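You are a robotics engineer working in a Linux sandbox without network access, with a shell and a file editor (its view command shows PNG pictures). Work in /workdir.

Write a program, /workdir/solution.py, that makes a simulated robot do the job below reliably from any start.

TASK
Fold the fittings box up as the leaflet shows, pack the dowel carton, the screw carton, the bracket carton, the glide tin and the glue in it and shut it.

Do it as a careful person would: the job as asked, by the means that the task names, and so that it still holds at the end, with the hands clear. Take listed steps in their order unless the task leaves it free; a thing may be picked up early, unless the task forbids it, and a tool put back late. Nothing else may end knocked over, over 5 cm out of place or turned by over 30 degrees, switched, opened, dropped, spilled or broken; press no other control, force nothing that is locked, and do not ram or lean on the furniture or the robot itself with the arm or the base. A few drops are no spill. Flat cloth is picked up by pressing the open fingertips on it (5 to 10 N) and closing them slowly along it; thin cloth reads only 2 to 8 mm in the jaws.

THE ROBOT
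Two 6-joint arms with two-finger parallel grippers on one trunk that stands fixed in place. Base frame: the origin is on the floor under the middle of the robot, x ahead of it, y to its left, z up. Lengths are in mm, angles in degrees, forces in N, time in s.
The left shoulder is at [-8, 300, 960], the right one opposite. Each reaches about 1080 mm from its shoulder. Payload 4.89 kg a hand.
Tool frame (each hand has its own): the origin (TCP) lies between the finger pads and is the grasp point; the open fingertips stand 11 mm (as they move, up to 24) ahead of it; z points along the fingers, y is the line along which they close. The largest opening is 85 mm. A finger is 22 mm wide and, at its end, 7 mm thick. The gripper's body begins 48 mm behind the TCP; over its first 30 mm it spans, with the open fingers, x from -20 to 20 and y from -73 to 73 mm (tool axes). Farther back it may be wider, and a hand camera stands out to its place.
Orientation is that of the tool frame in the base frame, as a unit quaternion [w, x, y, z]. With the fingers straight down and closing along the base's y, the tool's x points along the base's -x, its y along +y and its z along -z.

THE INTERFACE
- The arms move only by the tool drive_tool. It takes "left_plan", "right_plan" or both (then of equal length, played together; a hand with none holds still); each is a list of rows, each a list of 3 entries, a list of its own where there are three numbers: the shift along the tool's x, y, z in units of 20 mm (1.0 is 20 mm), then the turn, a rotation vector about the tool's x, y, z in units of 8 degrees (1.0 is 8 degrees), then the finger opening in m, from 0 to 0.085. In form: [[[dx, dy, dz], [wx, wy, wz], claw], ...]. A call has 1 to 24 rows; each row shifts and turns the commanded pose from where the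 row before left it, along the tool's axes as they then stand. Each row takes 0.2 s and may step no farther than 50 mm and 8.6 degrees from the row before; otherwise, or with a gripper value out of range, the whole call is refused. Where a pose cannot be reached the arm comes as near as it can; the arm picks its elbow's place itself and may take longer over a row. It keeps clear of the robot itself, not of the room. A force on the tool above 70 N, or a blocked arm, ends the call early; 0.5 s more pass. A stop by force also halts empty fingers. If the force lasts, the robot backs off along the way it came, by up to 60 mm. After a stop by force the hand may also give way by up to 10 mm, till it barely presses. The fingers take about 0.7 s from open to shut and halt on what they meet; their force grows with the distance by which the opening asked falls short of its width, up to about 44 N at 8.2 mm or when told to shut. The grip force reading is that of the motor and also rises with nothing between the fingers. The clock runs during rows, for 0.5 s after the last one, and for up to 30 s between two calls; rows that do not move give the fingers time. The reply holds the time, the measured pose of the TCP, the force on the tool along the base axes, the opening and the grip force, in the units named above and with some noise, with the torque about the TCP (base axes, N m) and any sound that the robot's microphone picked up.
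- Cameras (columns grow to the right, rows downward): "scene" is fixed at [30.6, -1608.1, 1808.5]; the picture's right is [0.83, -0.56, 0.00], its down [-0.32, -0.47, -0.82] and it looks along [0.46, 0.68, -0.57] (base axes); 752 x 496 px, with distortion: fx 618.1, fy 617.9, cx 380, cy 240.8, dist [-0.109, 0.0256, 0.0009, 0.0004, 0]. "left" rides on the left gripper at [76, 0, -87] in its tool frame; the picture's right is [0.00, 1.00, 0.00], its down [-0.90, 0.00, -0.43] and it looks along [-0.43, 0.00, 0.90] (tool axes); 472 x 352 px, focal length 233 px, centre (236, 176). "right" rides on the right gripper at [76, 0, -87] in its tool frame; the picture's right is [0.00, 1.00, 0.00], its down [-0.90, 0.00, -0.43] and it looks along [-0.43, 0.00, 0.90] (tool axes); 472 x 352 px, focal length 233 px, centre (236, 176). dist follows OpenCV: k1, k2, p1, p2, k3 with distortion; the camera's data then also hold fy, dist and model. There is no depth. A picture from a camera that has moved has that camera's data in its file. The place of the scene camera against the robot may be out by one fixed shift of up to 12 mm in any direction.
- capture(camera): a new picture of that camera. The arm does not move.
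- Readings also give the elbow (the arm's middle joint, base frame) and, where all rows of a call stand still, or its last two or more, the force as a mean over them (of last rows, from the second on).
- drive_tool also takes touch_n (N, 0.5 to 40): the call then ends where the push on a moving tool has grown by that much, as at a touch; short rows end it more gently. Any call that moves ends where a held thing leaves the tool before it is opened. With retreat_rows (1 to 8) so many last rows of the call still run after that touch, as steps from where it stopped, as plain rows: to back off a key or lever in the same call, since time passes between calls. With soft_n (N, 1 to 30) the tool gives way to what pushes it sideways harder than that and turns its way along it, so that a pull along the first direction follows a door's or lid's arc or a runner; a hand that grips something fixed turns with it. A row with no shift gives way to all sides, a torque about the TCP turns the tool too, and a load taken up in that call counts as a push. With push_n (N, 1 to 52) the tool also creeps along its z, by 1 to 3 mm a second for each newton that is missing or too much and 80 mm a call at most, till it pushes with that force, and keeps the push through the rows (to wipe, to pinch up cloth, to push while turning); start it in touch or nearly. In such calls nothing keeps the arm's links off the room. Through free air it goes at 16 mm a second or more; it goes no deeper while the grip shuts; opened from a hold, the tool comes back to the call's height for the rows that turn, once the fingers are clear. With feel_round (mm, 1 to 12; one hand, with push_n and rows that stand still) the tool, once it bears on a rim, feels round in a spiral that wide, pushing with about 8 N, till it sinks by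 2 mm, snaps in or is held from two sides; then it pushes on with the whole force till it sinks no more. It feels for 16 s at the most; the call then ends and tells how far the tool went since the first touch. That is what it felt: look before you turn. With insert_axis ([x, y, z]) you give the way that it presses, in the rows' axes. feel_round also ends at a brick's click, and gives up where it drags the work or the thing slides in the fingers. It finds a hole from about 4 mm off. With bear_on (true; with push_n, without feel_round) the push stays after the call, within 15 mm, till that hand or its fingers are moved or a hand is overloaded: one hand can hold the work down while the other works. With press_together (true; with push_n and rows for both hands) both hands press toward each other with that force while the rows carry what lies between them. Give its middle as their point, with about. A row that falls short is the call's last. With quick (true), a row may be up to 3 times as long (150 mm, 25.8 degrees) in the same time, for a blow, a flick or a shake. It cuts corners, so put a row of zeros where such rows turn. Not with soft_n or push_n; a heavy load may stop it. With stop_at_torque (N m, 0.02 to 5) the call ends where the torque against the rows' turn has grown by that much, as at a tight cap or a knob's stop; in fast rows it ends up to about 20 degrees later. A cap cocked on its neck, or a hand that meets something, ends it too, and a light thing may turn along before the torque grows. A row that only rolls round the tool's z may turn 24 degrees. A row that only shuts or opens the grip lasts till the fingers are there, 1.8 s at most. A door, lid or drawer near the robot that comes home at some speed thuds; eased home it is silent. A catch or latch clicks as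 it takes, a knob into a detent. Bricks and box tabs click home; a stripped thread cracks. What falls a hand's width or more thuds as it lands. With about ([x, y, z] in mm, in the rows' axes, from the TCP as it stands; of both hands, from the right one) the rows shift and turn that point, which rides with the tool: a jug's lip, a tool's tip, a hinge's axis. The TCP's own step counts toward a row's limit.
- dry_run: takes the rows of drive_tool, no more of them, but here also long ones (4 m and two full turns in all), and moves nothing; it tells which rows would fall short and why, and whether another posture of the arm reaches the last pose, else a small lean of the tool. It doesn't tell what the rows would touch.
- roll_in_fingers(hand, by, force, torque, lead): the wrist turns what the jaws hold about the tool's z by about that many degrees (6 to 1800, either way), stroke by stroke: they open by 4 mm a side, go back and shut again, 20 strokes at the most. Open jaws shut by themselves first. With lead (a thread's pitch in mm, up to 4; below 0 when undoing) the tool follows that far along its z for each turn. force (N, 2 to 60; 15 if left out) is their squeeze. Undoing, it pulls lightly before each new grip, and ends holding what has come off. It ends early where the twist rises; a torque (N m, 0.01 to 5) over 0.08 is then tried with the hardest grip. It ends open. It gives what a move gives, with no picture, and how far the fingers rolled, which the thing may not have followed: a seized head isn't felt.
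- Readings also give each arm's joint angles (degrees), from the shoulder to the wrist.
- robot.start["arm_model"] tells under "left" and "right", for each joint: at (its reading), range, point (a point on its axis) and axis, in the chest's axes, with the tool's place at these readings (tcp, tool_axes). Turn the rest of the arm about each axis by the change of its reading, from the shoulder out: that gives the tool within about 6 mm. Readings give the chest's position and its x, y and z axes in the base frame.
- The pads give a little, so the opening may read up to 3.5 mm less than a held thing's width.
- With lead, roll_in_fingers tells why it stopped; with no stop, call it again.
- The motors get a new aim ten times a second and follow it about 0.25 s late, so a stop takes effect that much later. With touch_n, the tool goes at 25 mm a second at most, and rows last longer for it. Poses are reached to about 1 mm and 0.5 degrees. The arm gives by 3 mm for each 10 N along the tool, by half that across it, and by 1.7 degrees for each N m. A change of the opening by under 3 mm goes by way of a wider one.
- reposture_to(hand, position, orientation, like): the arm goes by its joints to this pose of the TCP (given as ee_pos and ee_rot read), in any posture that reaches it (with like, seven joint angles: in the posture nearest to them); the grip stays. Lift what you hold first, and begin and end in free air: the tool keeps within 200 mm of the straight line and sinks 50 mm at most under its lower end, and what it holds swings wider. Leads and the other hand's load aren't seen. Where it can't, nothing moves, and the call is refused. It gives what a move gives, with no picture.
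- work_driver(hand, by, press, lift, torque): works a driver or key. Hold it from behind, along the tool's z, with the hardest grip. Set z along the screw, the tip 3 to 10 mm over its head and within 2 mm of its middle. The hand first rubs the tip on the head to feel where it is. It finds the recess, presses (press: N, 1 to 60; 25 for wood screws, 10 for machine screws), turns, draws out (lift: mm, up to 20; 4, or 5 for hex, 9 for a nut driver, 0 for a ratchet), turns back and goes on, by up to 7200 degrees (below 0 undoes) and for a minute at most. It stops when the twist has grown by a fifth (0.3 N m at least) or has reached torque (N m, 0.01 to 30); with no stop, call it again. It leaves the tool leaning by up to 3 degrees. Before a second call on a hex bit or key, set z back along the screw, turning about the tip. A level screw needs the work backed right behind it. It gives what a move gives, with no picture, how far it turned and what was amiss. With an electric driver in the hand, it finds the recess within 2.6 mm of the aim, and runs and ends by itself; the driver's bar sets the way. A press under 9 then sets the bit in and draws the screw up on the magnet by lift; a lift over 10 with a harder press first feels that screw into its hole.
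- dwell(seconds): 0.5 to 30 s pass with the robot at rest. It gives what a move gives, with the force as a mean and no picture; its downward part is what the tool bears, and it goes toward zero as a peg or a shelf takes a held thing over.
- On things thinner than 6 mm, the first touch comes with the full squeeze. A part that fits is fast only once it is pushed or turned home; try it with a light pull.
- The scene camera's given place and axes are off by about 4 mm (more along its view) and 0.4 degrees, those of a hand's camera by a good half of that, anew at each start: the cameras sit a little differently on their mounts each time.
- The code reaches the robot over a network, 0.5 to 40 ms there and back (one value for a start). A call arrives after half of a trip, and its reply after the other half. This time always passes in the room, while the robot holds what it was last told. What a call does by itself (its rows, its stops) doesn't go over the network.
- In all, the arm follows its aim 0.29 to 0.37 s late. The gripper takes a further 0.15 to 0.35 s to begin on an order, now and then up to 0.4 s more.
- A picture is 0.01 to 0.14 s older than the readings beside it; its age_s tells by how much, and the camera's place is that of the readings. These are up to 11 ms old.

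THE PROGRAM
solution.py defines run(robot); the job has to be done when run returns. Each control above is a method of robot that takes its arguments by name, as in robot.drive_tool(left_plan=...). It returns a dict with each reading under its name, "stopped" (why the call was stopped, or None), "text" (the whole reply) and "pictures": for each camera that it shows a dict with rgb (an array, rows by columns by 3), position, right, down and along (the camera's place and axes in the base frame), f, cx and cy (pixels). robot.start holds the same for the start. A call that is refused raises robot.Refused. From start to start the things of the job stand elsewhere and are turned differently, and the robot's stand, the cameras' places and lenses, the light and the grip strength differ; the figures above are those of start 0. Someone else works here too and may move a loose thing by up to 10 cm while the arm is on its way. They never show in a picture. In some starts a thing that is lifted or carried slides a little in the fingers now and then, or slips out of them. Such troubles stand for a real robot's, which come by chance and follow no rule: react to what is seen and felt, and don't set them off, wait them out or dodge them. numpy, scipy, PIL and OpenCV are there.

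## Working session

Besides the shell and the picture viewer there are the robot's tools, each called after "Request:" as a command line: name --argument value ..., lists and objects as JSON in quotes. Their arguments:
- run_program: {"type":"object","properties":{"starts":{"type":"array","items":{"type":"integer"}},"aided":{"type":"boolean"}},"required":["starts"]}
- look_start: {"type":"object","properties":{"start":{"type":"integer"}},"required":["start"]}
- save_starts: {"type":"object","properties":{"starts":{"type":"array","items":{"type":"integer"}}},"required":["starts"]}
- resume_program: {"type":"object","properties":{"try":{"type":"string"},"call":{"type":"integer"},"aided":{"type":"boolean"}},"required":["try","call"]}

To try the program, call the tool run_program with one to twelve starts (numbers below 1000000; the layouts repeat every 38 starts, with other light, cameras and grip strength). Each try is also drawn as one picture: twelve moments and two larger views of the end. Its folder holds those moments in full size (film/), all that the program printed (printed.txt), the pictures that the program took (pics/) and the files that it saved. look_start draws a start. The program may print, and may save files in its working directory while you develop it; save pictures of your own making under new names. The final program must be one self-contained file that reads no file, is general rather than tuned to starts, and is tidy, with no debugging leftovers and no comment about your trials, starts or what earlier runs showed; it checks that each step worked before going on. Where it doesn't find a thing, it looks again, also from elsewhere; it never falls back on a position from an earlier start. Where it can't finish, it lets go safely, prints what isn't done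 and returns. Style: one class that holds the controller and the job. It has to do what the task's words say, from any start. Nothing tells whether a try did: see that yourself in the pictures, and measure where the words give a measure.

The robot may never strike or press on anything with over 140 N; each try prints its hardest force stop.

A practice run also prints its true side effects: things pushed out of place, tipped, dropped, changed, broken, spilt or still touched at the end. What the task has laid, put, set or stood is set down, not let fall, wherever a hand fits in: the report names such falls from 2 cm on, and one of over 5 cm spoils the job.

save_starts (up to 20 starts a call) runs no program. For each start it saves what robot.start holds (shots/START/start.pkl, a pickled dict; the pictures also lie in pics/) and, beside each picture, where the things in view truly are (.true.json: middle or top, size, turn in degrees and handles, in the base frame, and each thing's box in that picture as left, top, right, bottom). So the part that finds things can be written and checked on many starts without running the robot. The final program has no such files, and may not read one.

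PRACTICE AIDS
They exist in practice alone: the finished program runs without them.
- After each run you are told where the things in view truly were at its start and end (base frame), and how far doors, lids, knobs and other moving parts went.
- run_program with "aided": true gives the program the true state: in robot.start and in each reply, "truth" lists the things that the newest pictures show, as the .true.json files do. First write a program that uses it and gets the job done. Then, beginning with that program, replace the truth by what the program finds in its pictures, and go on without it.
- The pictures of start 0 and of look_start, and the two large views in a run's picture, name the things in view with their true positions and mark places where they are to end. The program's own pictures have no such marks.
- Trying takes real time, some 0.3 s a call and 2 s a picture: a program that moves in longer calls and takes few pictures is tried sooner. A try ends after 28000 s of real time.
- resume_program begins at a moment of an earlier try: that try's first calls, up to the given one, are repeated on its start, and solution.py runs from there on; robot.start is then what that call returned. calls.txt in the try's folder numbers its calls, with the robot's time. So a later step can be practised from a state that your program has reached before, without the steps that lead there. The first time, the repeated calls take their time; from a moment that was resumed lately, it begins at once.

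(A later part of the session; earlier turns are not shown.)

```bash
cd /workdir; cat src/p2_vision.py src/p3_plan.py
```

```text
    # ---------------------------------------------------------------- pictures

    def look(self):
        """A view from the camera on the right hand."""
        picture = self.robot.capture(camera='right')['pictures']['right']
        return self.read_picture(picture, self.claw['right'])

    def read_picture(self, picture, opening):
        """A view: the camera's geometry and, pixel by pixel, which colour it shows."""
        rgb = cv2.GaussianBlur(picture['rgb'].astype(np.float32), (0, 0), 0.6) + 4
        log = np.log(rgb)
        chroma = log[..., ::2] - log[..., 1:2]
        row, column = np.indices(rgb.shape[:2])
        aside = np.abs(column - picture['cx']) - 1.85 * opening / 2
        below = row - (196 + opening / 7)
        fingers = ((below >= 0) & (aside >= -12 - below / 8)
                   & (aside <= np.maximum(40 + below / 2, 2 * below - 2)))
        clear = (rgb.max(2) > 24) & (row < 335) & ~fingers
        table, light = self.colour_of_table(chroma[clear], log[..., 1][clear])
        chroma -= table
        distance = np.array([np.hypot(chroma[..., 0] - a, chroma[..., 1] - b)
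                             for a, b in COLOURS.values()])
        nearest = distance.argmin(0)
        view = {name: ((nearest == k) & clear).astype(np.float32) for k, name in enumerate(COLOURS)}
        view['white'] *= log[..., 1] > light + 0.15
        view.update(clear=clear.astype(np.float32), pixels=np.dstack([column, row]),
                    flutes=cv2.morphologyEx(log[..., 0], cv2.MORPH_BLACKHAT, np.ones((5, 5))) * clear,
                    warmth=(rgb[..., 0] / np.exp(table[0]) - rgb[..., 2] / np.exp(table[1])),
                    f=picture['f'], centre=np.array([picture['cx'], picture['cy']]),
                    given=(np.array(picture['position'], float), np.column_stack(
                        [picture['right'], picture['down'], picture['along']])))
        view.update(self.mounted(view, self.mount_error))
        if 'back wall' in self.angles:
            # In the warm light inside the box the blue carton takes on the table's colour.
            inside = self.in_tray(backproject(view, view['pixels'], 25))
            view['blue'] += view['table'] * inside
        return view

    def colour_of_table(self, chroma, light):
        """The colour and brightness of the table top, the bluest large surface in view."""
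        if self.table_colour is None:
            counts, reds, blues = np.histogram2d(*chroma.T, bins=100, range=[(-1.5, 1.5)] * 2)
            counts = cv2.GaussianBlur(counts, (0, 0), 1)
            peaks = np.argwhere((counts == cv2.dilate(counts, np.ones((5, 5))))
                                & (counts > 0.06 * counts.max()))
            red, blue = max(peaks, key=lambda peak: peak[1] - peak[0])
            self.table_colour = np.array([reds[red], blues[blue]]) + 0.015
        colour = self.table_colour
        for _ in range(3):
            near = np.linalg.norm(chroma - colour, axis=1) < 0.08
            if near.sum() < 500:
                return colour, np.median(light) - 0.25
            colour = chroma[near].mean(0)
        return colour, np.median(light[near])

    @staticmethod
    def mounted(view, error):
        """The place and axes of a view's camera with a shift and a turn on its mount."""
        eye, axes = view['given']
        return {**view, 'eye': eye + axes @ error[:3], 'axes': axes @ spin(error[3:])}

    # ---------------------------------------------------------------- the table

    def map_table(self, views):
        """Find the table's edges and how far each spot on it is from them and the leaflet."""
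        blue, card, white = (sum(sample(view[colour], project(view, MAP_CELLS)) for view in views)
                             for colour in ('table', 'card', 'white'))
        blue = cv2.morphologyEx((blue > 0.5).astype(np.uint8), cv2.MORPH_OPEN, np.ones((5, 5)))
        rows = longest_run(blue.sum(1) > 25)
        columns = longest_run((blue | (card > 0.5))[rows[0]:rows[0] + 60].sum(0) > 30)
        if np.ptp(rows) < 60 or np.ptp(columns) < 180:
            raise Trouble('the table is not in view')
        self.edge = MAP_CORNER[0] + CELL * rows[0]
        top = np.zeros(MAP_SHAPE, np.uint8)
        top[rows[0]:-1, columns[0]:columns[-1] + 1] = 1
        white = ((white > 0.5) & (top > 0) & (blue == 0)
                 & (MAP_CELLS[..., 0] > self.edge + 300)).astype(np.uint8)
        white = cv2.morphologyEx(white, cv2.MORPH_CLOSE, np.ones((3, 3)))
        _, labels, sizes, _ = cv2.connectedComponentsWithStats(white)
        leaflet = (sizes[labels, cv2.CC_STAT_AREA] > 8000 / CELL ** 2) & (labels > 0)
        leaflet = np.maximum.accumulate(leaflet, axis=0)
        self.leaflet_gap = distance_from(leaflet) - distance_from(~leaflet)
        self.table_gap = distance_from(top == 0)

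    @staticmethod
    def read_map(grid, points):
        index = ((np.asarray(points)[..., :2] - MAP_CORNER) / CELL).round().astype(int)
        index = np.clip(index, 0, np.array(MAP_SHAPE) - 1)
        return grid[index[..., 0], index[..., 1]]

    # ---------------------------------------------------------------- the box

    @staticmethod
    def silhouette(view, pose, angles, zoom=1):
        frames = panel_frames(angles)
        image = np.zeros(np.array(view['card'].shape) * zoom, np.uint8)
        for name, panel in PANELS.items():
            turn, shift = frames[name]
            corners = placed(prism(panel[3], CARD) @ turn.T + shift, pose)
            if ((corners - view['eye']) @ view['axes'][:, 2]).min() > 5:
                paint(image, (project(view, corners) + 0.5) * zoom - 0.5)
        return image

    def overlap(self, views, pose, angles):
        """How many more card pixels than table pixels the box would cover."""
        for view in views:
            if 'votes' not in view:
                over_table = self.read_map(self.table_gap, backproject(view, view['pixels'], 0)) > 12
                view['votes'] = (view['card'] - view['table']) * over_table
        return sum(float((view['votes'] * self.silhouette(view, pose, angles)).sum()) for view in views)

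    def search_blank(self, views):
        """The pose of the flat blank, wherever it lies, to a few millimetres."""
        card, seen = (sum(sample(view[layer], project(view, MAP_CELLS)) for view in views)
                      for layer in ('card', 'clear'))
        likeness = (2 * card - seen) / np.maximum(seen, 1) * (self.leaflet_gap > 0)
        found = []
        for yaw in range(0, 360, 3):
            shape = np.zeros((161, 161), np.uint8)
            for panel in PANELS.values():
                paint(shape, placed(prism(panel[3], 0), (0, 0, yaw))[:, 1::-1] / CELL + 80)
            score = cv2.filter2D(likeness, -1, (shape / shape.sum()).astype(np.float32),
                                 borderType=cv2.BORDER_CONSTANT)
            index = np.unravel_index(score.argmax(), score.shape)
            found.append((score.max(), *MAP_CELLS[index][:2], yaw))
        score, *pose = max(found)
        return np.array(pose) if score > 0.6 else None

    def outline_matches(self, view, pose, angles, reach):
        """Points of the box's outline, and where card gives way to table near each of them."""
        frames, zoom = panel_frames(angles), 3
        covered = self.silhouette(view, pose, angles, zoom).astype(np.float32)
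        offsets = np.arange(-reach - 4, reach + 4.1, 0.5)
        matches = []
        for name, panel in PANELS.items():
            points, ways = along_outline(panel[3], 7)
            points = np.vstack([np.c_[points, np.full(len(points), z)] for z in (0, 0, CARD, CARD)])
            ways = np.vstack([np.c_[ways, np.zeros(len(ways))] * s for s in (1, -1, 1, -1)])
            turn, shift = frames[name]
            pixels, ahead = (project(view, placed(p @ turn.T + shift, pose))
                             for p in (points, points + ways))
            length = np.linalg.norm(ahead - pixels, axis=1, keepdims=True)
            normals = (ahead - pixels)[:, ::-1] * [1, -1] / np.maximum(length, 1e-9)
            keep = (sample(view['clear'], pixels) > 0.9) & (length[:, 0] > 0.15)
            for out in (0.7, 3):
                keep &= sample(covered, (pixels + out * normals + 0.5) * zoom - 0.5) < 0.5
            if not keep.any():
                continue
            points, pixels, normals = points[keep], pixels[keep], normals[keep]
            line = pixels[:, None] + offsets[:, None] * normals[:, None]
            warmth = sample(view['warmth'], line)
            drop = (warmth[:, 6:-10] - warmth[:, 10:-6]) * (
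                (sample(view['card'], line)[:, 2:-14] > 0.5)
                & (sample(view['table'], line)[:, 15:-1] > 0.5))
            at = (drop / (1 + (offsets[8:-8] / reach) ** 2)).argmax(1)
            rows = np.flatnonzero(drop[np.arange(len(at)), at] > 3)
            window = at[rows, None] + np.arange(2, 15)
            slope = np.maximum(-np.diff(warmth[rows[:, None], window]), 0) ** 2
            offset = (slope * (offsets[window[:, :-1]] + 0.25)).sum(1) / slope.sum(1)
            matches.append((name, points[rows], normals[rows],
                            pixels[rows] + offset[:, None] * normals[rows]))
        return matches

    def fit_box(self, views, pose, angles, reaches=(10, 5, 3), slack=3.0, calibrate=False):
        """Fit the box's pose and raised panels, and if asked the camera's mount, to the views.

        Gives the pose, the angles and how many outline points agree with them.
        """
        raised = [name for name, angle in angles.items() if angle]
        first = np.r_[pose, [angles[name] for name in raised], np.zeros(6 * calibrate)]
        spread = np.r_[12, 12, 5, np.full(len(raised), slack), ([3] * 3 + [0.3] * 3) * calibrate]

        def unpack(values):
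            mount = values[-6:] if calibrate else self.mount_error
            return (values[:3], dict(zip(raised, values[3:])),
                    [self.mounted(view, mount) for view in views], mount)

        def misses(values):
            place, bends, optics, _ = unpack(values)
            frames, errors = panel_frames(bends), [np.zeros(0)]
            for lens, found in zip(optics, matches):
                if found:
                    points = np.vstack([p @ frames[n][0].T + frames[n][1] for n, p, _, _ in found])
                    normals, targets = (np.vstack([match[k] for match in found]) for k in (2, 3))
                    errors.append(((project(lens, placed(points, place)) - targets) * normals).sum(1))
            return np.concatenate(errors)

        def costs(values):
            soft = reach / 4
            return np.r_[soft * np.arcsinh(misses(values) / soft), (values - first) / spread]

        values = first
        for reach in reaches:
            place, bends, optics, _ = unpack(values)
            matches = [self.outline_matches(lens, place, bends, reach) for lens in optics]
            values = least_squares(costs, values, x_scale=spread, max_nfev=12, ftol=1e-4).x
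        place, bends, _, self.mount_error = unpack(values)
        return place, bends, int((np.abs(misses(values)) < 1.2).sum())

    def locate(self, views, slack=3.0):
        """Bring the box's pose up to date, wherever near by it has got to."""
        def score(pose):
            return (self.overlap(views, pose, self.angles)
                    - 12 * np.linalg.norm((pose - self.box) * (1, 1, 3)))

        rough, _ = climb(score, self.box, (32, 32, 10), 3)
        pose, _, agreeing = self.fit_box(views, rough, self.angles, slack=slack)
        if agreeing < 20:
            return False
        self.box = pose
        return True

    def inspect(self, x, y, height=300, heading=0, slack=3.0):
        """Look down on a point of the box and locate it; again from another side if need be."""
        views = []
        for turn, more in ((heading, 0), (90 - heading, 40)):
            position = placed((x, y, height + more), self.box) - 10 * level(turn)
            self.travel('right', (position, pitched(turn, 0), 0), height + more)
            views.append(self.look())
            if self.locate(views, slack):
                return views
        raise Trouble('the box is not to be seen')

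    def calibrate(self):
        """Learn how the camera sits on its mount from views of the flat blank."""
        views = []
        for x, y, height, heading in ((-40, 80, 260, 0), (20, 40, 200, 90), (-60, -60, 130, 0), (20, 90, 200, -90)):
            self.travel('right', (placed((x, y, height), self.box), pitched(heading, 0), 0))
            views.append(self.look())
        self.locate(views)
        self.box, _, agreeing = self.fit_box(views, self.box, {}, calibrate=True)
        if agreeing < 200:
            raise Trouble('the blank is not to be seen')

    def measure_angle(self, views, name, least=0, most=105):
        """The angle of a crease as the views show it; the expected one where they can't tell."""
        rim = along_outline(PANELS[name][3], 2)[0]
        rim = np.c_[rim, np.full(len(rim), CARD / 2)]
        heights = rim @ panel_frames({**self.angles, name: 60})[name][0][2]
        rim = rim[heights > heights.max() - 9]
        flutes = [np.minimum(cv2.dilate(view['flutes'], np.ones((3, 3))), 0.4) for view in views]

        def score(angle):
            angles = {**self.angles, name: angle}
            turn, shift = panel_frames(angles)[name]
            points = placed(rim @ turn.T + shift, self.box)
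            cut_edge = sum(sample(dark, project(view, points)).sum() for dark, view in zip(flutes, views))
            return self.overlap(views, self.box, angles) + 25 * cut_edge - 1.5 * abs(angle - self.angles[name])

        return max(np.arange(least, most + 1, 3.0), key=score)

    # ---------------------------------------------------------------- the fittings

    @staticmethod
    def item_parts(name, size):
        """The convex parts of an item that lies with this length, width and height."""
        length, width, height = size
        if name == 'glide tin':
            disc = [(cos(a), sin(a)) for a in range(0, 360, 20)]
            if width == length:
                return [prism(np.array(disc) * length / 2, height)]
            return [np.array([(x * length / 2, y, (z + 1) * height / 2)
                              for x, z in disc for y in (-width / 2, width / 2)])]
        body = prism(mirrored([(length / 2, -width / 2), (length / 2, width / 2)]), height)
        if name != 'glue':
            return [body]
        middle = UP * height / 2
        body = np.vstack([body - np.sign(body - middle) * 4 * (1 - axis) for axis in np.eye(3)])
        return [body, np.array([middle + (length / 2 + x, r * cos(a), r * sin(a))
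                                for x, r in ((0, 7), (NOZZLE, 2)) for a in range(0, 360, 60)])]

    def fit_item(self, view, name, spot, floor):
        """The pose and size of an item near a spot that best explain the view, or None."""
        colour, (length, width, height), _ = ITEMS[name]
        around = project(view, placed(prism(mirrored([(70, -70), (70, 70)]), 45), (*spot[:2], 0)))
        low = np.clip(around.min(0), 0, np.array(view['card'].shape[::-1]) - 8).astype(int)
        high = np.maximum(around.max(0).astype(int), low + 8)
        layers = {layer: view[layer][low[1]:high[1], low[0]:high[0]] for layer in (*COLOURS, 'clear')}
        own, square = layers[colour], np.ones((5, 5))
        inside = cv2.morphologyEx(own + layers['white'] * (name != 'glide tin'), cv2.MORPH_CLOSE, square)
        outside = cv2.morphologyEx(layers['card'], cv2.MORPH_OPEN, square) + sum(
            layers[other] for other in COLOURS if other not in (colour, 'card', 'white'))
        likeness = cv2.GaussianBlur(inside - outside * (1 - inside), (0, 0), 1.2)
        likeness, own, clear = (cv2.resize(layer, None, fx=2, fy=2)
                                for layer in (likeness, own, layers['clear']))

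        def cover(pose):
            image = np.zeros(own.shape, np.uint8)
            for part in parts:
                paint(image, (project(view, placed(part + UP * floor, pose)) - low) * 2 + 0.5)
            return image

        def score(pose):
            return cv2.sumElems(likeness * cover(pose))[0]

        fits = []
        for size, trust in (((length, width, height), 1.0), ((length, height, width), 0.92)):
            parts = self.item_parts(name, size)
            turns = range(0, 360 if name == 'glue' else 180 if size[0] != size[1] else 1, 30)
            rough = max((climb(score, (*spot[:2], yaw), (6, 6, 10), 1) for yaw in turns),
                        key=lambda fit: fit[1])
            pose, top = climb(score, rough[0], (3, 3, 5))
            image = cover(pose)
            area = max(image.sum(), 1)
            whole = image[[0, -1]].sum() + image[:, [0, -1]].sum() == 0
            seen = whole and (clear * image).sum() > 0.85 * area and (own * image).sum() > 0.03 * area
            fits.append((top * trust, seen, {'pose': pose, 'size': size, 'floor': floor, 'match': top / area}))
        _, seen, fit = max(fits, key=lambda fit: fit[0])
        return fit if seen and fit['match'] > 0.55 else None

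    def spots(self, view, colours):
        """Where on the table the view shows patches of these colours, the largest first."""
        found = []
        for colour in colours:
            patches = cv2.morphologyEx(view[colour].astype(np.uint8), cv2.MORPH_CLOSE, np.ones((5, 5)))
            _, _, stats, middles = cv2.connectedComponentsWithStats(patches)
            for pixels, middle in zip(stats[1:, cv2.CC_STAT_AREA], middles[1:]):
                spot = backproject(view, middle, 18)
                area = pixels * ((spot - view['eye']) @ view['axes'][:, 2] / view['f']) ** 2
                if (pixels > 5 and 50 < area < 9000 and self.read_map(self.table_gap, spot) > 0
                        and self.read_map(self.leaflet_gap, spot) > -30):
                    found.append((area, spot))
        return [spot for _, spot in sorted(found, key=lambda entry: -entry[0])]

    def find_item(self, view, name):
        """The item, if this view shows it from near by, on the table or in the box."""
        fits = [self.fit_item(view, name, spot, CARD * self.in_tray(spot))
                for spot in self.spots(view, [ITEMS[name][0]])[:3]
                if np.linalg.norm(spot - view['eye']) < 340]
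        return max(filter(None, fits), key=lambda fit: fit['match'], default=None)

    def beyond_walls(self, points):
        """How far points on the table lie outside the box's walls, once these are up."""
        offsets = (np.asarray(points)[..., :2] - self.box[:2]) @ self.box_axes()[:2, :2]
        return (np.abs(offsets - (0, 3)) - (101, 90)).max(-1) + 1000 * ('back wall' not in self.angles)

    def in_tray(self, points):
        return self.beyond_walls(points) < 0

    # ---------------------------------------------------------------- making room

    def work_pose(self):
        """Where both arms reach all of the blank."""
        return np.array([np.clip(self.edge + 150, 740, 758), -165.0, 180.0])

    def off_work_pose(self, poses):
        error = poses - self.work_pose()
        error[..., 2] = wrap(error[..., 2])
        return np.linalg.norm(np.maximum(np.abs(error) - (8, 10, 1.5), 0) * (2, 1, 6), axis=-1)

    def plan_pushes(self, obstacles):
        """Up to three pushes (push, length) that bring the blank nearest to the work pose."""
        gap = self.leaflet_gap
        for spot in obstacles:
            gap = np.minimum(gap, np.linalg.norm(MAP_CELLS[..., :2] - spot[:2], axis=-1) - 42)
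        margin = min(12, self.read_map(gap, flat_points(self.box, BLANK_RIM)).min() - 4)
        lengths = np.r_[0:60:10, 60:120:20, 120:361:30]
        beam, best = [(0.0, self.box, [])], (5 * self.off_work_pose(self.box), [])
        for _ in range(3):
            poses, spent = np.array([b[1] for b in beam]), np.array([b[0] for b in beam])
            options = []
            for push in edge_pushes():
                point, inward, opening, centre, rate = push
                after = pushed(poses[:, None], centre, rate * lengths)
                fingers = flat_points(after, point - inward * (20 + np.array([-0.5j, 0.5j]) * (opening + 8)))
                out = fingers.mean(-2) - ARM_FOOT['right']
                reach = np.linalg.norm(out, axis=-1)
                along = np.abs(cos(bearing(out.T).T - after[..., 2] - np.angle(inward, deg=True)))
                good = ((self.read_map(gap, flat_points(after, BLANK_RIM)).min(-1) >= margin)
                        & (self.read_map(gap, fingers).min(-1) > 22) & (reach < 900 + 95 * along ** 1.3)
                        & (reach > 450) & (np.abs(rate * lengths) < 0.9) & (lengths < 2.5 * opening * (1 + (opening > 80)))
                        & (flat_points(after, BLANK_MIDDLE)[..., 0, 0] > self.edge + 65))
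                good = np.logical_and.accumulate(good, axis=1) & (lengths > 0)
                cost = (spent[:, None] + 145 - opening + 0.15 * lengths + 10 * abs(rate * BLANK_SPREAD)
                        + 30 * (fingers[:, :1, :, 0].min(-1) < self.edge + 10))
                off = self.off_work_pose(after)
                options += [(cost[i, j] + 0.5 * off[i, j], cost[i, j], off[i, j], after[i, j],
                             beam[i][2] + [(push, lengths[j])]) for i, j in np.argwhere(good)]
            for _, cost, off, _, plan in options:
                if cost + 5 * off < best[0]:
                    best = cost + 5 * off, plan
            cells = {}
            for _, cost, _, pose, plan in sorted(options, key=lambda option: option[0]):
                cells.setdefault(tuple((pose / (12, 25, 3)).round()), (cost, pose, plan))
            beam = list(cells.values())[:300]
            if not beam:
                break
        return best[1]

    def parking_spots(self):
        """Five spots at the right end of the table, clear of the blank's way, farthest first."""
        swept, pose = np.zeros(MAP_SHAPE, np.uint8), self.box
        paint(swept, (flat_points(pose, BLANK_RIM) - MAP_CORNER)[:, ::-1] / CELL)
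        for (point, inward, _, centre, rate), length in self.plan_pushes([]):
            shape = np.r_[BLANK_RIM, point - inward * (38 + np.array([-55j, 55j]))]
            for part in np.linspace(0, length, 8):
                outline = flat_points(pushed(pose, centre, rate * part), shape)
                paint(swept, (outline - MAP_CORNER)[:, ::-1] / CELL)
            pose = pushed(pose, centre, rate * length)
        cells = MAP_CELLS[..., :2]
        reach = np.linalg.norm(cells - ARM_FOOT['right'], axis=-1)
        room = np.minimum(distance_from(swept > 0), self.leaflet_gap - 15)
        cost = (np.maximum(reach - 880, 0) + 3 * np.maximum(75 - room, 0)
                + 3 * np.maximum(60 - self.table_gap, 0) + 0.1 * reach - 0.2 * np.minimum(room, 110))
        free = (room > 45) & (self.table_gap > 42) & (reach < 985) & (cells[..., 1] < -640)
        for spacing in (90, 84, 78):
            spots, left = [], free.copy()
            while left.any() and len(spots) < len(ITEMS):
                spots.append(cells[left][cost[left].argmin()])
                left &= np.linalg.norm(cells - spots[-1], axis=-1) >= spacing
            if len(spots) == len(ITEMS):
                return sorted(spots, key=lambda spot: spot[1])
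        raise Trouble('there is no room to put the fittings aside')

    def push_blank(self, push, length):
        """Slide the blank along an arc with two fingertips against its edge."""
        point, inward, opening, centre, rate = push
        poses = pushed(self.box, centre, rate * np.linspace(0, length, int(length / 12) + 2))
        spots, behind = (flat_points(poses, point - inward * back)[:, 0] for back in (0, 9))
        headings = poses[:, 2] + np.angle(inward, deg=True)
        out = bearing(spots[0] - ARM_FOOT['right'])
        headings += out + wrap(headings[0] - out, 180) - headings[0]
        pushing = np.sign(level(headings[0])[:2] @ (spots[0] - behind[0]))

        def target(spot, heading, height):
            axes = pitched(heading, pitch)
            corner = np.r_[spot, TABLE + height] - pushing * level(heading) * 11 * cos(pitch)
            return corner + UP * 11 * sin(pitch) - axes[:, 2] * tip_length(opening), axes, opening

        for pitch in range(0, 33, 4):
            way = [target(spot, heading, 0.5) for spot, heading in zip(spots, headings)]
            start = target(behind[0], headings[0], 5)
            if min(spare_reach('right', p, axes[:, 2]) for p, axes, _ in [start] + way) > 4:
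                break
        self.travel('right', (start[0] + 35 * UP, *start[1:]))
        self.skim('right', start)
        height = self.pose('right')[0][2]
        for first in range(0, len(way), 5):
            self.aim['right'] = (np.r_[self.aim['right'][0][:2], self.pose('right')[0][2]], self.aim['right'][1])
            if self.move('right', [(np.r_[p[:2], height], axes) for p, axes, _ in way[first:first + 5]], touch_n=9):
                break
            self.box = poses[min(first + 4, len(way) - 1)]
        self.shift('right', -pushing * level(bearing(-self.aim['right'][1][:, 0])) * 4 + 3 * UP)
        self.shift('right', 60 * UP)

    def bring_blank(self):
        for _ in range(9):
            self.inspect(0, 80, 320)
            if self.off_work_pose(self.box) < 15:
                return
            plan = self.plan_pushes([item['pose'] for item in self.items.values()])
            if not plan:
                break
            try:
                self.push_blank(*plan[0])
            except Trouble:
                self.shift('right', 60 * UP)
        raise Trouble('the blank could not be brought within reach of both hands')
```

```bash
cd /workdir; cat src/p4_items.py; cat devtail.py lg.sh lg2.sh l7.sh
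```

```text
    # ---------------------------------------------------------------- finding the fittings

    def overview(self, y):
        heading = (y + 450) / 28
        self.travel('right', (np.array([650, y, 1100.0]), pitched(heading, 10), 0), 300)
        return self.look()

    def peer(self, spot):
        """A near view of a spot on the table."""
        out = spot[:2] - ARM_FOOT['right']
        axes = pitched(bearing(out), np.clip((np.linalg.norm(out) - 875) / 5, 0, 32))
        if self.beyond_walls(spot) < 160:
            axes = pitched(90, 0)
        position = np.r_[spot[:2], TABLE + 15] - axes[:, 2] * 125
        self.travel('right', (position, axes, 85), 120)
        return self.look()

    def hunt(self, names, views):
        """Look closely at each patch of colour in the views till these items are found."""
        visited = []
        for colours in ([ITEMS[name][0] for name in names], ['white']):
            for spot in [spot for view in views for spot in self.spots(view, colours)]:
                missing = [name for name in names if name not in self.items]
                known = visited + [item['pose'] for item in self.items.values()]
                if (not missing or np.linalg.norm(spot[:2] - ARM_FOOT['right']) > 1120
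                        or any(np.linalg.norm(spot[:2] - other[:2]) < 42 for other in known)):
                    continue
                visited.append(spot)
                view = self.peer(spot)
                for name in missing:
                    self.note_item(view, name)
        return all(name in self.items for name in names)

    def note_item(self, view, name):
        item = self.find_item(view, name)
        if item:
            self.items[name] = item
        return bool(item)

    def search(self, names):
        """Look for items all over the table, from several places."""
        for y in (-850, -500, -150, -680, -320):
            if self.hunt(names, [self.overview(y)]):
                return
        raise Trouble('not found: ' + ', '.join(name for name in names if name not in self.items))

    def survey(self):
        """Find the table, the leaflet, the blank and the five items."""
        self.rest('left')
        views = [self.overview(y) for y in (-850, -500, -150)]
        for more in ((), (-980, -680, -320, 0)):
            views += [self.overview(y) for y in more]
            try:
                self.map_table(views)
            except Trouble:
                continue
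            self.box = self.search_blank(views)
            if self.box is not None and self.locate(views):
                break
        else:
            raise Trouble('the flat box was not found on the table')
        if not self.hunt(list(ITEMS), views[::-1]):
            self.search([name for name in ITEMS if name not in self.items])

    # ---------------------------------------------------------------- moving the fittings

    def footprint(self, name):
        """The middle, the way of the long side and the half sizes of what an item covers."""
        item, nozzle = self.items[name], NOZZLE * (name == 'glue')
        way = level(item['pose'][2])[:2]
        return item['pose'][:2] + way * nozzle / 2, way, np.array(item['size'][:2]) / 2 + (nozzle / 2, 0)

    def clearance(self, points, but):
        """How far each point on the table is from the nearest item but one."""
        gaps = [np.full(len(points), 500.0)]
        for name in self.items.keys() - {but}:
            middle, way, half = self.footprint(name)
            offset = (np.asarray(points)[:, :2] - middle) @ np.array([way, (-way[1], way[0])]).T
            gaps.append(np.linalg.norm(np.maximum(np.abs(offset) - half, 0), axis=1))
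        return np.min(gaps, 0)

    def choose_grasp(self, name, least_pitch):
        """The grasp that is within reach, leaves the fingers most room and leans least, if any."""
        item = self.items[name]
        (length, width, _), centre = item['size'], item['pose'][:2]
        out = bearing(centre - ARM_FOOT['right'])
        if length == width:
            ways = [(turn, 0, width, 0) for turn in range(0, 180, 15)]
        else:
            ways = [(0, skew, width, 1.5 * abs(skew)) for skew in (0, 12, -12, 24, -24)]
            ways += [(90, 0, length, 45)] * ('carton' in name)
        grasps = []
        for turn, skew, span, cost in ways:
            heading = out + wrap(item['pose'][2] + turn + skew - out, 180)
            if self.beyond_walls(centre) < 90:
                heading = self.box[2] + wrap(heading - self.box[2], 180)
            ahead, aside = level(heading), level(heading + 90)
            for pitch in range(least_pitch, 39, 2):
                axes = pitched(heading, pitch)
                back = 8 * (pitch > 24 and length != width)
                tip = np.r_[centre, TABLE + item['floor'] + 6 + 11 * sin(pitch)] + ahead * (9 * sin(pitch) - back)
                position = tip - axes[:, 2] * tip_length(span)
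                if spare_reach('right', position, axes[:, 2]) > 3:
                    break
            else:
                continue
            for play in (26, 16, 10):
                opening = min(85, span + play + 0.4 * abs(skew))
                fingers = np.array([tip + ahead * x + aside * s * (opening / 2 + y) for s in (1, -1)
                                    for x in (11, 0, -11 - 25 * sin(pitch)) for y in (2, 12)])
                room = min(self.clearance(fingers, name).min(), self.read_map(self.leaflet_gap, fingers).min())
                if pitch > 22:
                    room = min(room, self.clearance([position - ahead * 110], name)[0] - 30)
                knuckles = [tip + ahead * x + aside * s * (opening / 2 + 27) for s in (1, -1) for x in (14, -14)]
                walls = (self.beyond_walls(knuckles) * np.sign(self.beyond_walls(centre))).min()
                if walls < -4:
                    continue
                room = min(room, walls + 3)
                grasps.append({'cost': cost + pitch + (26 - play) + 12 * max(0, 5 - room) + abs(heading - out) / 30,
                               'position': position, 'axes': axes, 'opening': opening, 'span': span,
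                               'heading': heading, 'pitch': pitch, 'across': span == width and not skew})
        return min(grasps, key=lambda grasp: grasp['cost'], default=None)

    def draw_out(self, name):
        """Slide an item from a wall of the box, or nearer, with the fingertips on its top."""
        item = self.items[name]
        top = np.r_[item['pose'][:2], TABLE + item['floor'] + item['size'][2]]
        heading = bearing(top[:2] - ARM_FOOT['right'])
        way = -80 * level(heading)
        by_box = self.beyond_walls(top) < 90
        if by_box:
            heading, way = self.box[2], np.r_[self.box[:2] - top[:2], 0]
            way = unit(way) * min(45, np.linalg.norm(way)) * (1 if self.in_tray(top) else -1)
        for pitch in range(0, 46, 3):
            axes = pitched(heading, pitch)
            position = top + UP * 11 * sin(pitch) - axes[:, 2] * tip_length(0)
            if spare_reach('right', position, axes[:, 2]) > 6:
                break
        self.travel('right', (position + 30 * UP, axes, 0), 110)
        self.move('right', [(position - 8 * UP,)], touch_n=3)
        self.shift('right', way, step=8)
        self.lift_off('right')
        item['pose'] += way
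        if by_box:
            self.inspect(-20, -10, 300, 90)

    def pick(self, name, least_pitch):
        """Find an item, look again from just above it and grip it. Gives the grasp."""
        for _ in range(7):
            last = self.items.pop(name, None)
            if not (last and self.note_item(self.peer(last['pose']), name)):
                self.search([name])
            grasp = self.choose_grasp(name, least_pitch)
            if not grasp:
                self.draw_out(name)
                continue
            above = 70 if self.beyond_walls(grasp['position']) < 90 else 42
            self.travel('right', (grasp['position'] - grasp['axes'][:, 2] * above, grasp['axes'], 85), 80)
            before = self.items[name]['pose']
            self.note_item(self.look(), name)
            if np.linalg.norm((self.items[name]['pose'] - before)[:2]) > 12:
                continue
            again = self.choose_grasp(name, least_pitch)
            if again and abs(again['heading'] - grasp['heading']) < 40:
                grasp = again
            position, axes = grasp['position'], grasp['axes']
            self.move('right', [(position - axes[:, 2] * (above - 8), axes, grasp['opening'])] * 3)
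            if not self.move('right', [(position,)], touch_n=6):
                self.grip('right', 0)
                if abs(self.width('right') - grasp['span']) < 4.5:
                    self.holding = self.width('right')
                    return grasp
                self.grip('right', grasp['opening'])
            self.shift('right', -axes[:, 2] * above)
        raise Trouble(f'the {name} could not be picked up')

    def held_at(self, name, grasp, spot, heading, height):
        """The target that holds the gripped item over a spot, its underside at a height."""
        item, turn = self.items[name], spin(UP * (heading - grasp['heading']))
        offset = grasp['position'] - np.r_[self.footprint(name)[0], TABLE + item['floor']]
        return np.r_[spot[:2], TABLE + height] + turn @ offset, turn @ grasp['axes']

    def low_way(self, name, grasp, goal, heading, start=None):
        """Targets that take a gripped item to over a goal, as low as the things between allow."""
        start, routes = self.footprint(name)[0] if start is None else start, []
        corners = [np.array([self.edge + x, start[1] + part * (goal[1] - start[1])])
                   for x in (60, 125, 190, 255) for part in (0, 0.3, 0.6, 1)]
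        for corner in [(start + goal) / 2] + corners:
            legs = [np.linspace(a, b, int(np.linalg.norm(b - a) / 40) + 2)[1:] for a, b in ((start, corner), (corner, goal))]
            points = np.vstack([start, *legs])
            crowded = np.convolve(self.clearance(points, name) < 42, np.ones(3), 'same') > 0
            gaps = self.beyond_walls(points)
            heights = np.where(gaps < 85, 63, np.where(crowded, 38, 14))
            turns = grasp['heading'] + (heading - grasp['heading']) * np.linspace(0, 1, len(points))
            way = [self.held_at(name, grasp, *stage) for stage in zip(points, turns, heights)]
            cost = (heights.sum() / 10 + 20 * ((gaps < 85) & (points[:, 0] < self.box[0] - 70)).sum()
                    + np.maximum(80 - self.read_map(self.leaflet_gap, points), 0).sum()
                    + 10 * sum(max(0, 1 - spare_reach('right', p, axes[:, 2])) for p, axes in way))
            routes.append((cost, way))
        return min(routes, key=lambda route: route[0])[1]

    def carry(self, name, way):
        """Move a gripped item; if it slips, note where to look for it."""
        start = self.aim['right'][0]
        try:
            self.go('right', way)
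        except Slipped:
            here = self.pose('right')[0]
            self.items[name]['pose'] = here + (start - here) * min(1, 70 / np.linalg.norm(start - here + 1e-6))
            self.shift('right', 60 * UP)
            raise

    def set_down(self, grasp, target):
        """Lower the item till it is borne, and let go. False, still holding, if borne too high."""
        self.move('right', [(target[0] - 5 * UP, target[1])], touch_n=3)
        if self.pose('right')[0][2] > target[0][2] + 13:
            return False
        self.holding = None
        self.move('right', [(self.aim['right'][0] + 0.5 * UP, None, min(85, grasp['span'] + 9))] * 3)
        return True

    def put(self, name, grasp, spot, heading, start=None):
        """Take a gripped item to a spot on the table and leave it there."""
        self.carry(name, self.low_way(name, grasp, spot, heading, start))
        target = self.held_at(name, grasp, spot, heading, 0)
        if not self.set_down(grasp, target):
            raise Trouble(f'there is no room to set the {name} down')
        self.shift('right', -target[1][:, 2] * 45)
        self.note_moved(name, spot, heading - grasp['heading'], 0.0)

    def note_moved(self, name, spot, turned, floor):
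        item = self.items[name]
        offset = spin(UP * turned)[:2, :2] @ (item['pose'][:2] - self.footprint(name)[0])
        item.update(pose=np.r_[spot + offset, item['pose'][2] + turned], floor=floor)

    def free_spot(self, name, near):
        """A spot within easy reach where an item can be set down to be gripped anew."""
        cells = MAP_CELLS[::2, ::2, :2].reshape(-1, 2)
        good = ((np.linalg.norm(cells - ARM_FOOT['right'], axis=1) < 870) & (self.clearance(cells, name) > 62)
                & (self.read_map(self.table_gap, cells) > 55) & (self.read_map(self.leaflet_gap, cells) > 90))
        if self.angles:
            good &= cells[:, 1] < self.box[1] - 230
        if not good.any():
            raise Trouble(f'there is no room to set the {name} down')
        return cells[good][np.linalg.norm(cells[good] - near[:2], axis=1).argmin()]

    def fetch(self, name, least_pitch, deliver):
        """Grip an item across its width and deliver it; pick it up again if it slips."""
        for _ in range(12):
            try:
                grasp = self.pick(name, least_pitch)
                if grasp['pitch'] > max(20, least_pitch) or not grasp['across']:
                    spot = self.free_spot(name, grasp['position'])
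                    self.put(name, grasp, spot, bearing(spot - ARM_FOOT['right']))
                elif deliver(grasp):
                    return
            except Slipped:
                print(f'The {name} slipped; picking it up again.')
        raise Trouble(f'the {name} could not be moved')

    def clear_table(self):
        """Put the items aside, since they lie where the box has to be folded."""
        waiting = set(ITEMS)
        for spot in self.parking_spots():
            name = min(waiting, key=lambda name: (self.choose_grasp(name, 0) or {'cost': 500})['cost']
                       + np.linalg.norm(self.items[name]['pose'][:2] - spot) / 20)
            out = spot - ARM_FOOT['right']

            def deliver(grasp):
                self.put(name, grasp, spot, bearing(out))
                return True

            self.fetch(name, int(np.clip((np.linalg.norm(out) - 895) / 4, 0, 24)), deliver)
            waiting.remove(name)

    def place_for(self, name):
        """The place in the box, as near to an item's own as may be, that has room for it."""
        long, wide = self.footprint(name)[2]
        needs = np.array([(x * (long + 2), y * (wide + 2), 0) for x in np.linspace(-1, 1, 5) for y in (-1, 0, 1)]
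                         + [(x, y * (wide + 15), 0) for x in (-11, 11) for y in (-1, 1)])
        own = np.r_[ITEMS[name][2], 0]
        places = [own] + [np.array([x, y, 0]) for x in np.linspace(long - 88, 88 - long, 23) for y in range(-29, 44, 4)]
        return placed(min(places, key=lambda place: np.linalg.norm(place - own) + 60 * (
            self.clearance(placed(place + needs, self.box), name) < 1).sum()), self.box)[:2]

    def pack_item(self, name):
        """Carry an item low up to the box, over the wall and down into its place."""
        def deliver(grasp):
            spot, heading = self.place_for(name), self.box[2]
            target = self.held_at(name, grasp, spot, heading, CARD)
            self.carry(name, self.low_way(name, grasp, spot, heading) + [(target[0] + 32 * UP,)])
            if not self.set_down(grasp, target):
                self.put(name, grasp, self.free_spot(name, spot), heading, spot)
                self.inspect(-20, -10, 300, 90)
                return False
            self.shift('right', 70 * UP)
            self.note_moved(name, spot, heading - grasp['heading'], CARD)
            view = self.peer(spot)
            if self.note_item(view, name):
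                return self.lies_well(name)
            top = prism(mirrored([(8, -8), (8, 8)]), self.items[name]['size'][2])[4:]
            return sample(view['card'], project(view, placed(top, self.items[name]['pose']))).mean() < 0.5

        self.fetch(name, 0, deliver)

    def lies_well(self, name):
        """Whether an item lies in the box, clear of where the wings and the flap go."""
        middle, way, half = self.footprint(name)
        corners = [self.in_box(np.r_[middle + a * half[0] * way + b * half[1] * np.array([-way[1], way[0]]), 0])
                   for a in (1, -1) for b in (1, -1)]
        if name == 'glide tin':
            corners = [self.in_box(np.r_[middle, 0]) + s * half[0] * np.array([1, 1, 0]) for s in (1, -1)]
        low, high = np.min(corners, 0), np.max(corners, 0)
        return low[0] > -94 and high[0] < 94 and low[1] > -70 and high[1] < 84

    def pack(self):
        for name in sorted(ITEMS, key=lambda name: -self.items[name]['pose'][1]):
            self.pack_item(name)


# ======== development harness (not part of the final program) ========
import pickle, sys, traceback, os, glob
np.set_printoptions(precision=1, suppress=True, linewidth=250)
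SH={'right side':'Rs','left side':'Ls','right front ear':'Rfe','left front ear':'Lfe','right back ear':'Rbe','left back ear':'Lbe','front wall':'fw','wall top':'wt','inner wall':'iw','back wall':'bw','lid':'lid','lid flap':'flap','right lid wing':'Rw','left lid wing':'Lw'}
LOW={'drive','move','shift','grip','trace','travel','settle','wait','call','wrapped','<lambda>','<listcomp>','run','look','<genexpr>'}
class Spy:
    def __init__(s,robot):
        s.robot=robot; s.start=robot.start; s.Refused=robot.Refused; s.n=0; s.b=None; s.f=open('log.txt','w'); s.truth={}; s.pics=[]
    def say(s,*a): print(*a,file=s.f,flush=True)
    def __getattr__(s,name):
        def call(**kw):
            r=getattr(s.robot,name)(**kw); s.n+=1; b=s.b
            who=[f.name for f in traceback.extract_stack() if f.filename.endswith('solution.py') and f.name not in LOW][-2:]
            T={t['name']:t for t in r.get('truth',[])}; s.truth.update(T)
            if name=='capture':
                c=kw['camera']; s.pics.append(dict(n=s.n,who=who,camera=c,pic=r['pictures'][c],claw=b.claw.get(c),truth=T,box=b.box,maps=(b.edge,b.table_gap,b.leaflet_gap),angles=dict(b.angles),err=b.mount_error.copy(),tc=b.table_colour))
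                s.say(s.n,'LOOK',c,*who); return r
            old=b.reading; b.reading=r; x=''
            for h in HANDS:
                if h+'_plan' in kw or name=='dwell':
                    if b.box is None: x+=f" {h[0].upper()} tcp{b.pose(h)[0]}"
                    else: x+=f" {h[0].upper()}{b.fingertip(h)} F{b.force(h)@b.box_axes()} w{b.width(h):.1f}"
                elif b.box is not None and np.linalg.norm(b.force(h))>8: x+=f" ({h[0]}{(b.force(h)@b.box_axes()).round().astype(int)}z{b.fingertip(h)[2]:.1f})"
            b.reading=old
            if r['stopped'] and 'as much as was asked' not in r['stopped']: open('stops.txt','a').write(f"--- {s.n}\n{r['text']}\n")
            a=' '.join(f"{v}{T['fittings box '+k]['now']:.0f}" for k,v in SH.items() if 'fittings box '+k in T and abs(T['fittings box '+k]['now'])>1.5)
            t=T.get('fittings box'); st=(r['stopped'] or '')
            st='TOUCH' if 'as much as was asked' in st else st[:70]
            ex=[l.strip()[:150] for l in r['text'].split('\n') if 'heard' in l or 'out of reach' in l]
            s.say(s.n,f"{r['time']:.0f}s",'/'.join(who),x,'|',t and '%.0f %.0f %.0f'%(*t['centre'][:2],t['yaw']%360) or '',a,st,*ex)
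            return r
        return call
def run(robot):
    spy=Spy(robot); b=BoxPacker(spy); spy.b=b; first=0
    steps=b.steps()
    if robot.start['time']>1:
        st=pickle.load(open(RESUME,'rb')); first=st.pop('stage'); spy.n=st.pop('n'); b.__dict__.update(st)
        b.mount_error,b.table_colour=[x['right'] if isinstance(x,dict) else x for x in (b.mount_error,b.table_colour)]
        b.wait(.5); b.aim={h:b.pose(h) for h in HANDS}
    def hook(name,fmt):
        f=getattr(b,name)
        def wrapped(*a,**k):
            r=f(*a,**k); spy.say('   =',name,fmt(r,*a)); return r
        setattr(b,name,wrapped)
    def boxerr():
        t=spy.truth.get('fittings box')
        return f"{b.box}"+(f" err{np.r_[b.box[:2]-t['centre'][:2],wrap(b.box[2]-t['yaw'])]}" if t else '')
    def itemerr(r,v,n):
        if not r: return n+' none'
        t=spy.truth.get(n); m=r['pose'][:2]+level(r['pose'][2])[:2]*12.5*(n=='glue')
        return f"{n} {r['pose']} {r['size']} m{r['match']:.2f}"+(f" err{np.r_[m-t['centre'][:2],wrap(r['pose'][2]-t['yaw'],180)]}" if t else '')
    hook('locate',lambda r,*a:f'{r} '+boxerr()); hook('fit_box',lambda r,*a:f'n={r[2]} '+' '.join(f'{k}:{v:.0f}' for k,v in r[1].items() if abs(v-a[2][k])>2.5))
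    hook('measure_angle',lambda r,v,n,*a:f'{n} {r}'); hook('find_item',itemerr)
    hook('plan_pushes',lambda r,*a:[(np.round(p[0]),p[2],round(1/p[4]),L) for p,L in r]); hook('parking_spots',lambda r:np.array(r).tolist())
    hook('map_table',lambda r,*a:b.edge)
    def stage(i,label,f):
        def go():
            pickle.dump({**{k:v for k,v in b.__dict__.items() if k not in('robot','reading','aim') and not callable(v)},'stage':i,'n':spy.n},open(f'state{i}.pkl','wb'))
            spy.say('=====',i,label,'call',spy.n); print(f"[{i}:{spy.n}@{b.reading['time']:.0f}s]",end=' ')
            if i>LAST: raise SystemExit
            f()
            if i==3: spy.say('   mount',b.mount_error,boxerr())
        return label,go
    b.steps=lambda:[stage(i,*s) for i,s in enumerate(steps)][first:]
    try:
        if TEST: exec(TEST,{**globals(),'b':b,'spy':spy})
        else: b.run()
    except SystemExit: pass
    except Exception: traceback.print_exc(file=sys.stdout)
    finally: pickle.dump(spy.pics,open('pics.pkl','wb'))
#!/bin/bash
# lg.sh RUN FROM_STAGE [TO_STAGE] [width]   RUN = 059 or 059_start6
f=/workdir/runs/$1/log.txt; [ -f $f ] || f=$(ls /workdir/runs/$1*/log.txt | head -1)
awk -v a=$2 -v b=${3:-99} '/^=====/{s=$2} s>=a&&s<=b' $f | sed 's/  */ /g; s/\[ /[/g; s/ \]/]/g' | cut -c1-${4:-200}
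#!/bin/bash
./lg.sh $1 $2 ${3:-99} 400 | sed -E 's/(Rs|Ls|Rfe|Lfe|fw)(89|90|91) //g; s/wt(79|80|81) //; s/iw(98|99|100) //; s/stopped in row/SR/; s/work.raise_panel/rp/; s/ w0\.[0-9]//' | cut -c1-${4:-200}
./lg2.sh $1 7 7 300 | grep "roll_inner\|squeeze\|lock_front\|withdraw\|swung\|raise_front_wall L" | sed -E 's/ (Rbe|Lbe)[0-9]+//g; s/fold_front.//; s/\| 7.. -1.. 1[78].//; s/\(r[^)]*\)//; s/(squeeze_front_wall.squeeze|lock_front_wall|<module>.)//; s/SR . \(left hand\): the held.*comman/HELD/; s/L\[[-0-9.]+ /[/; s/F\[[-0-9.]+ /F[/; s/ [0-9]+s / /; s/  +/ /g' | cut -c1-130
```

```bash
cd /workdir; ./l7.sh 061; ./lg2.sh 060_start25 9 10
```

```text
228 roll_inner_wall/go [-195.9 62.4] F[-0.2 0.6] Rs83 Ls81 Lfe78 fw43 wt12 iw10 
229 roll_inner_wall [-80.8 62.] F[-3.3 12.] Rs81 Rfe121 Lfe113 fw94 wt33 iw18 
230 roll_inner_wall [-78.1 54.7] F[0.5 37.] Rs85 Rfe111 Lfe111 fw92 wt70 iw13 
231 roll_inner_wall [-78.6 34.6] F[-1.5 10.8] w46.1 fw88 wt96 iw31 
232 [-74.4 24.7] F[2.9 8.9] w44.3 fw88 wt97 iw41 
233 [-75.6 14.3] F[2.7 8.2] w44.1 wt97 iw54 
234 [-77.6 12.7] F[4.3 19.2] w40.0 wt97 iw60 
235 [-77.2 12.6] F[0.1 36.7] w41.2 wt97 iw60 
===== 9 raise the back wall call 314
315 697s hold_down/go L[-38.1 -30.7 61.7] F[-0. -0.8 0.] | 763 -66 180 Lbe73 wt82 
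316 699s hold_down/go L[-37.9 -28.7 11.8] F[-0.5 0.5 0.1] | 763 -66 180 Lbe73 wt82 
317 701s hold_down/go L[-38.6 -29.7 13.7] F[-0.6 0.2 0.1] | 763 -66 180 Lbe73 wt82 
318 702s fold_back/hold_down L[-38.5 -29.4 6.8] F[0.7 -0.2 0.4] | 763 -66 180 Lbe73 wt82 TOUCH
319 704s hold_down/bear_down L[-38.9 -29.5 6.2] F[9.9 -3. 30.4] | 763 -66 180 Lbe73 wt82 
320 705s hold_down/bear_down L[-38.8 -29.6 6.2] F[2. 1.2 30.4] | 763 -66 180 Lbe73 wt82 
321 709s bend_ear/go (l[1 2 31]z6.2) R[81.8 123.3 61.3] F[0. 0.3 0.] | 763 -66 180 Rbe82 wt82 Rw59 
322 712s fold_back/bend_ear (l[0 0 31]z6.2) R[82.5 124.4 16.3] F[0.6 -0.3 -0.6] | 763 -66 180 Rbe82 wt82 Rw59 
323 717s fold_back/bend_ear (l[2 2 30]z6.2) R[75.4 57. 14.2] F[-0.9 -0.2 0.1] | 763 -65 180 Rbe160 wt82 
324 720s fold_back/bend_ear (l[2 2 31]z6.2) R[63.8 90.2 85.3] F[-0. -0.5 0.5] | 763 -65 180 Rbe92 wt82 
325 723s bend_ear/go (l[1 1 31]z6.2) R[-83.3 121.1 64.2] F[-0.2 -1.4 0.1] | 763 -65 180 Lbe73 wt82 Lw60 
326 726s fold_back/bend_ear (l[1 1 30]z6.2) R[-80.9 125.2 12.] F[-0.4 -0.3 -0.9] | 763 -65 180 Lbe73 wt82 Lw60 
327 731s fold_back/bend_ear (l[2 2 30]z6.2) R[-73.7 59.4 11.6] F[1.1 0.2 -0.1] | 763 -65 180 Rbe92 Lbe155 wt82 
328 734s fold_back/bend_ear (l[1 1 31]z6.2) R[-60.3 95.9 84.2] F[-0.3 -0.3 0.1] | 763 -65 180 Lbe87 wt82 
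329 739s raise_back_wall/go (l[2 2 30]z6.2) R[107.7 237.8 82.8] F[0.5 0.1 -0.2] w49.5 | 763 -65 180 Lbe87 wt82 flap103 Rw59 
330 742s fold_back/raise_back_wall (l[1 1 30]z6.2) R[96.3 232.3 16.6] F[-2.7 -0.5 0.9] w3.1 | 763 -65 180 wt82 flap103 Rw90 
331 747s fold_back/raise_back_wall (l[1 2 30]z6.2) R[95.8 114.1 137.9] F[1.3 1.9 -5.2] w3.0 | 763 -65 180 wt82 lid20 flap103 Rw90 
332 749s fold_back/raise_back_wall (l[3 -3 32]z6.8) R[97.6 71.6 143.6] F[2.6 2.7 -7.8] w3.0 | 762 -64 179 wt82 lid7 flap103 Rw89 
333 753s fold_back/raise_back_wall L[-38.5 -31.1 6.8] F[1.9 -2.3 31.4] R[97.7 71.2 143.5] F[2. 2.3 -7.7] w3.0 | 762 -63 179 wt82 lid7 flap103 Rw89 
334 755s fold_back/raise_back_wall (l[-2 0 29]z6.4) R[95.6 147.1 129.9] F[-1.5 -5.2 -8.2] w3.1 | 764 -65 180 wt82 lid13 flap103 Rw90 
335 757s fold_back/raise_back_wall (l[-2 2 29]z6.4) R[104.5 93.2 152.] F[0.9 0.4 -0.1] w44.2 | 764 -65 180 Lbe87 wt82 Rw59 
336 758s fold_back/raise_back_wall (l[-1 0 28]z6.4) R[57.5 146.6 298.9] F[0.4 -0.9 0.6] w44.2 | 764 -65 180 Lbe87 wt82 bw37 
337 759s fold_back/lift_off L[-35.9 -32.6 98.6] F[0.6 0.1 -0.1] | 763 -65 180 Lbe87 wt82 flap103 
338 764s make_way/go L[18.5 -338.3 146.2] F[0.1 -0.3 0.5] | 763 -65 180 Rbe92 wt82 lid16 flap103 Rw59 Lw60 
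339 770s inspect/go R[5.8 37.3 295.2] F[-0.1 -1. 0.5] | 763 -65 180 wt82 lid16 flap103 Rw59 Lw60 
340 LOOK right fold_back inspect
 = fit_box n=195 wall top:78 ('wing', -1):60 back wall:35 lid:18
 = locate True [762.6 -63.9 180.2] err[-0.4 1.1 0.2]
 = measure_angle back wall 30.0
===== 10 turn the box call 340
341 775s rest/go R[142.3 555.2 265.2] F[0.1 -0.5 -0.9] | 763 -65 180 wt82 flap103 Rw59 
342 778s slide_tray/go L[3. -83.9 62.1] F[-0.7 -0.3 -0.3] w29.8 | 763 -65 180 Rbe92 Lbe87 wt82 
343 780s place_tray/slide_tray L[-0.6 -87.7 21.2] F[-0.3 0. 0.7] w29.8 | 763 -65 180 Rbe92 Lbe87 wt82 
344 782s place_tray/slide_tray L[-0.6 -87.7 19.5] F[-0.2 -0.6 0.5] w9.8 | 763 -65 180 Rbe92 Lbe87 wt82 
345 787s place_tray/slide_tray L[6.8 -90.6 19.5] F[-0.3 0.9 2.2] w9.8 | 757 -64 90 Rbe92 Lbe87 wt82 
346 789s place_tray/slide_tray L[6.9 -90.5 20.3] F[-1.1 0.5 -0.4] w30.1 | 758 -64 90 Rbe92 Lbe87 wt82 iw97 
347 790s place_tray/slide_tray L[4.5 -88.3 62.] F[0.9 0.3 0.1] w30.1 | 758 -64 90 Rbe92 Lbe87 wt82 iw97 left hand out of reach, approached as far as the arm can: row 2 (row 2: joint 3 at its end (1 is
348 793s rest/go R[-550.4 138.5 265.5] F[0.8 0.5 -0.2] | 758 -64 90 Rbe92 Lbe87 wt82 iw97 
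349 794s let_go L[4.7 -88.2 63.6] F[0.3 -0.5 -0.1] w44.0 | 758 -64 90 Rbe92 Lbe87 wt82 iw97 
350 800s rest/go L[300.4 185.4 267.7] F[-0.1 -0.4 -0.1] w44.0 | 758 -64 90 Rbe92 bw36 lid16 flap103 Rw59 Lw60 
351 802s rest/go R[-550.1 135.7 265.6] F[1.1 0. 0.1] | 758 -64 90 Rbe92 bw36 lid16 flap103 Rw59 Lw60 
```

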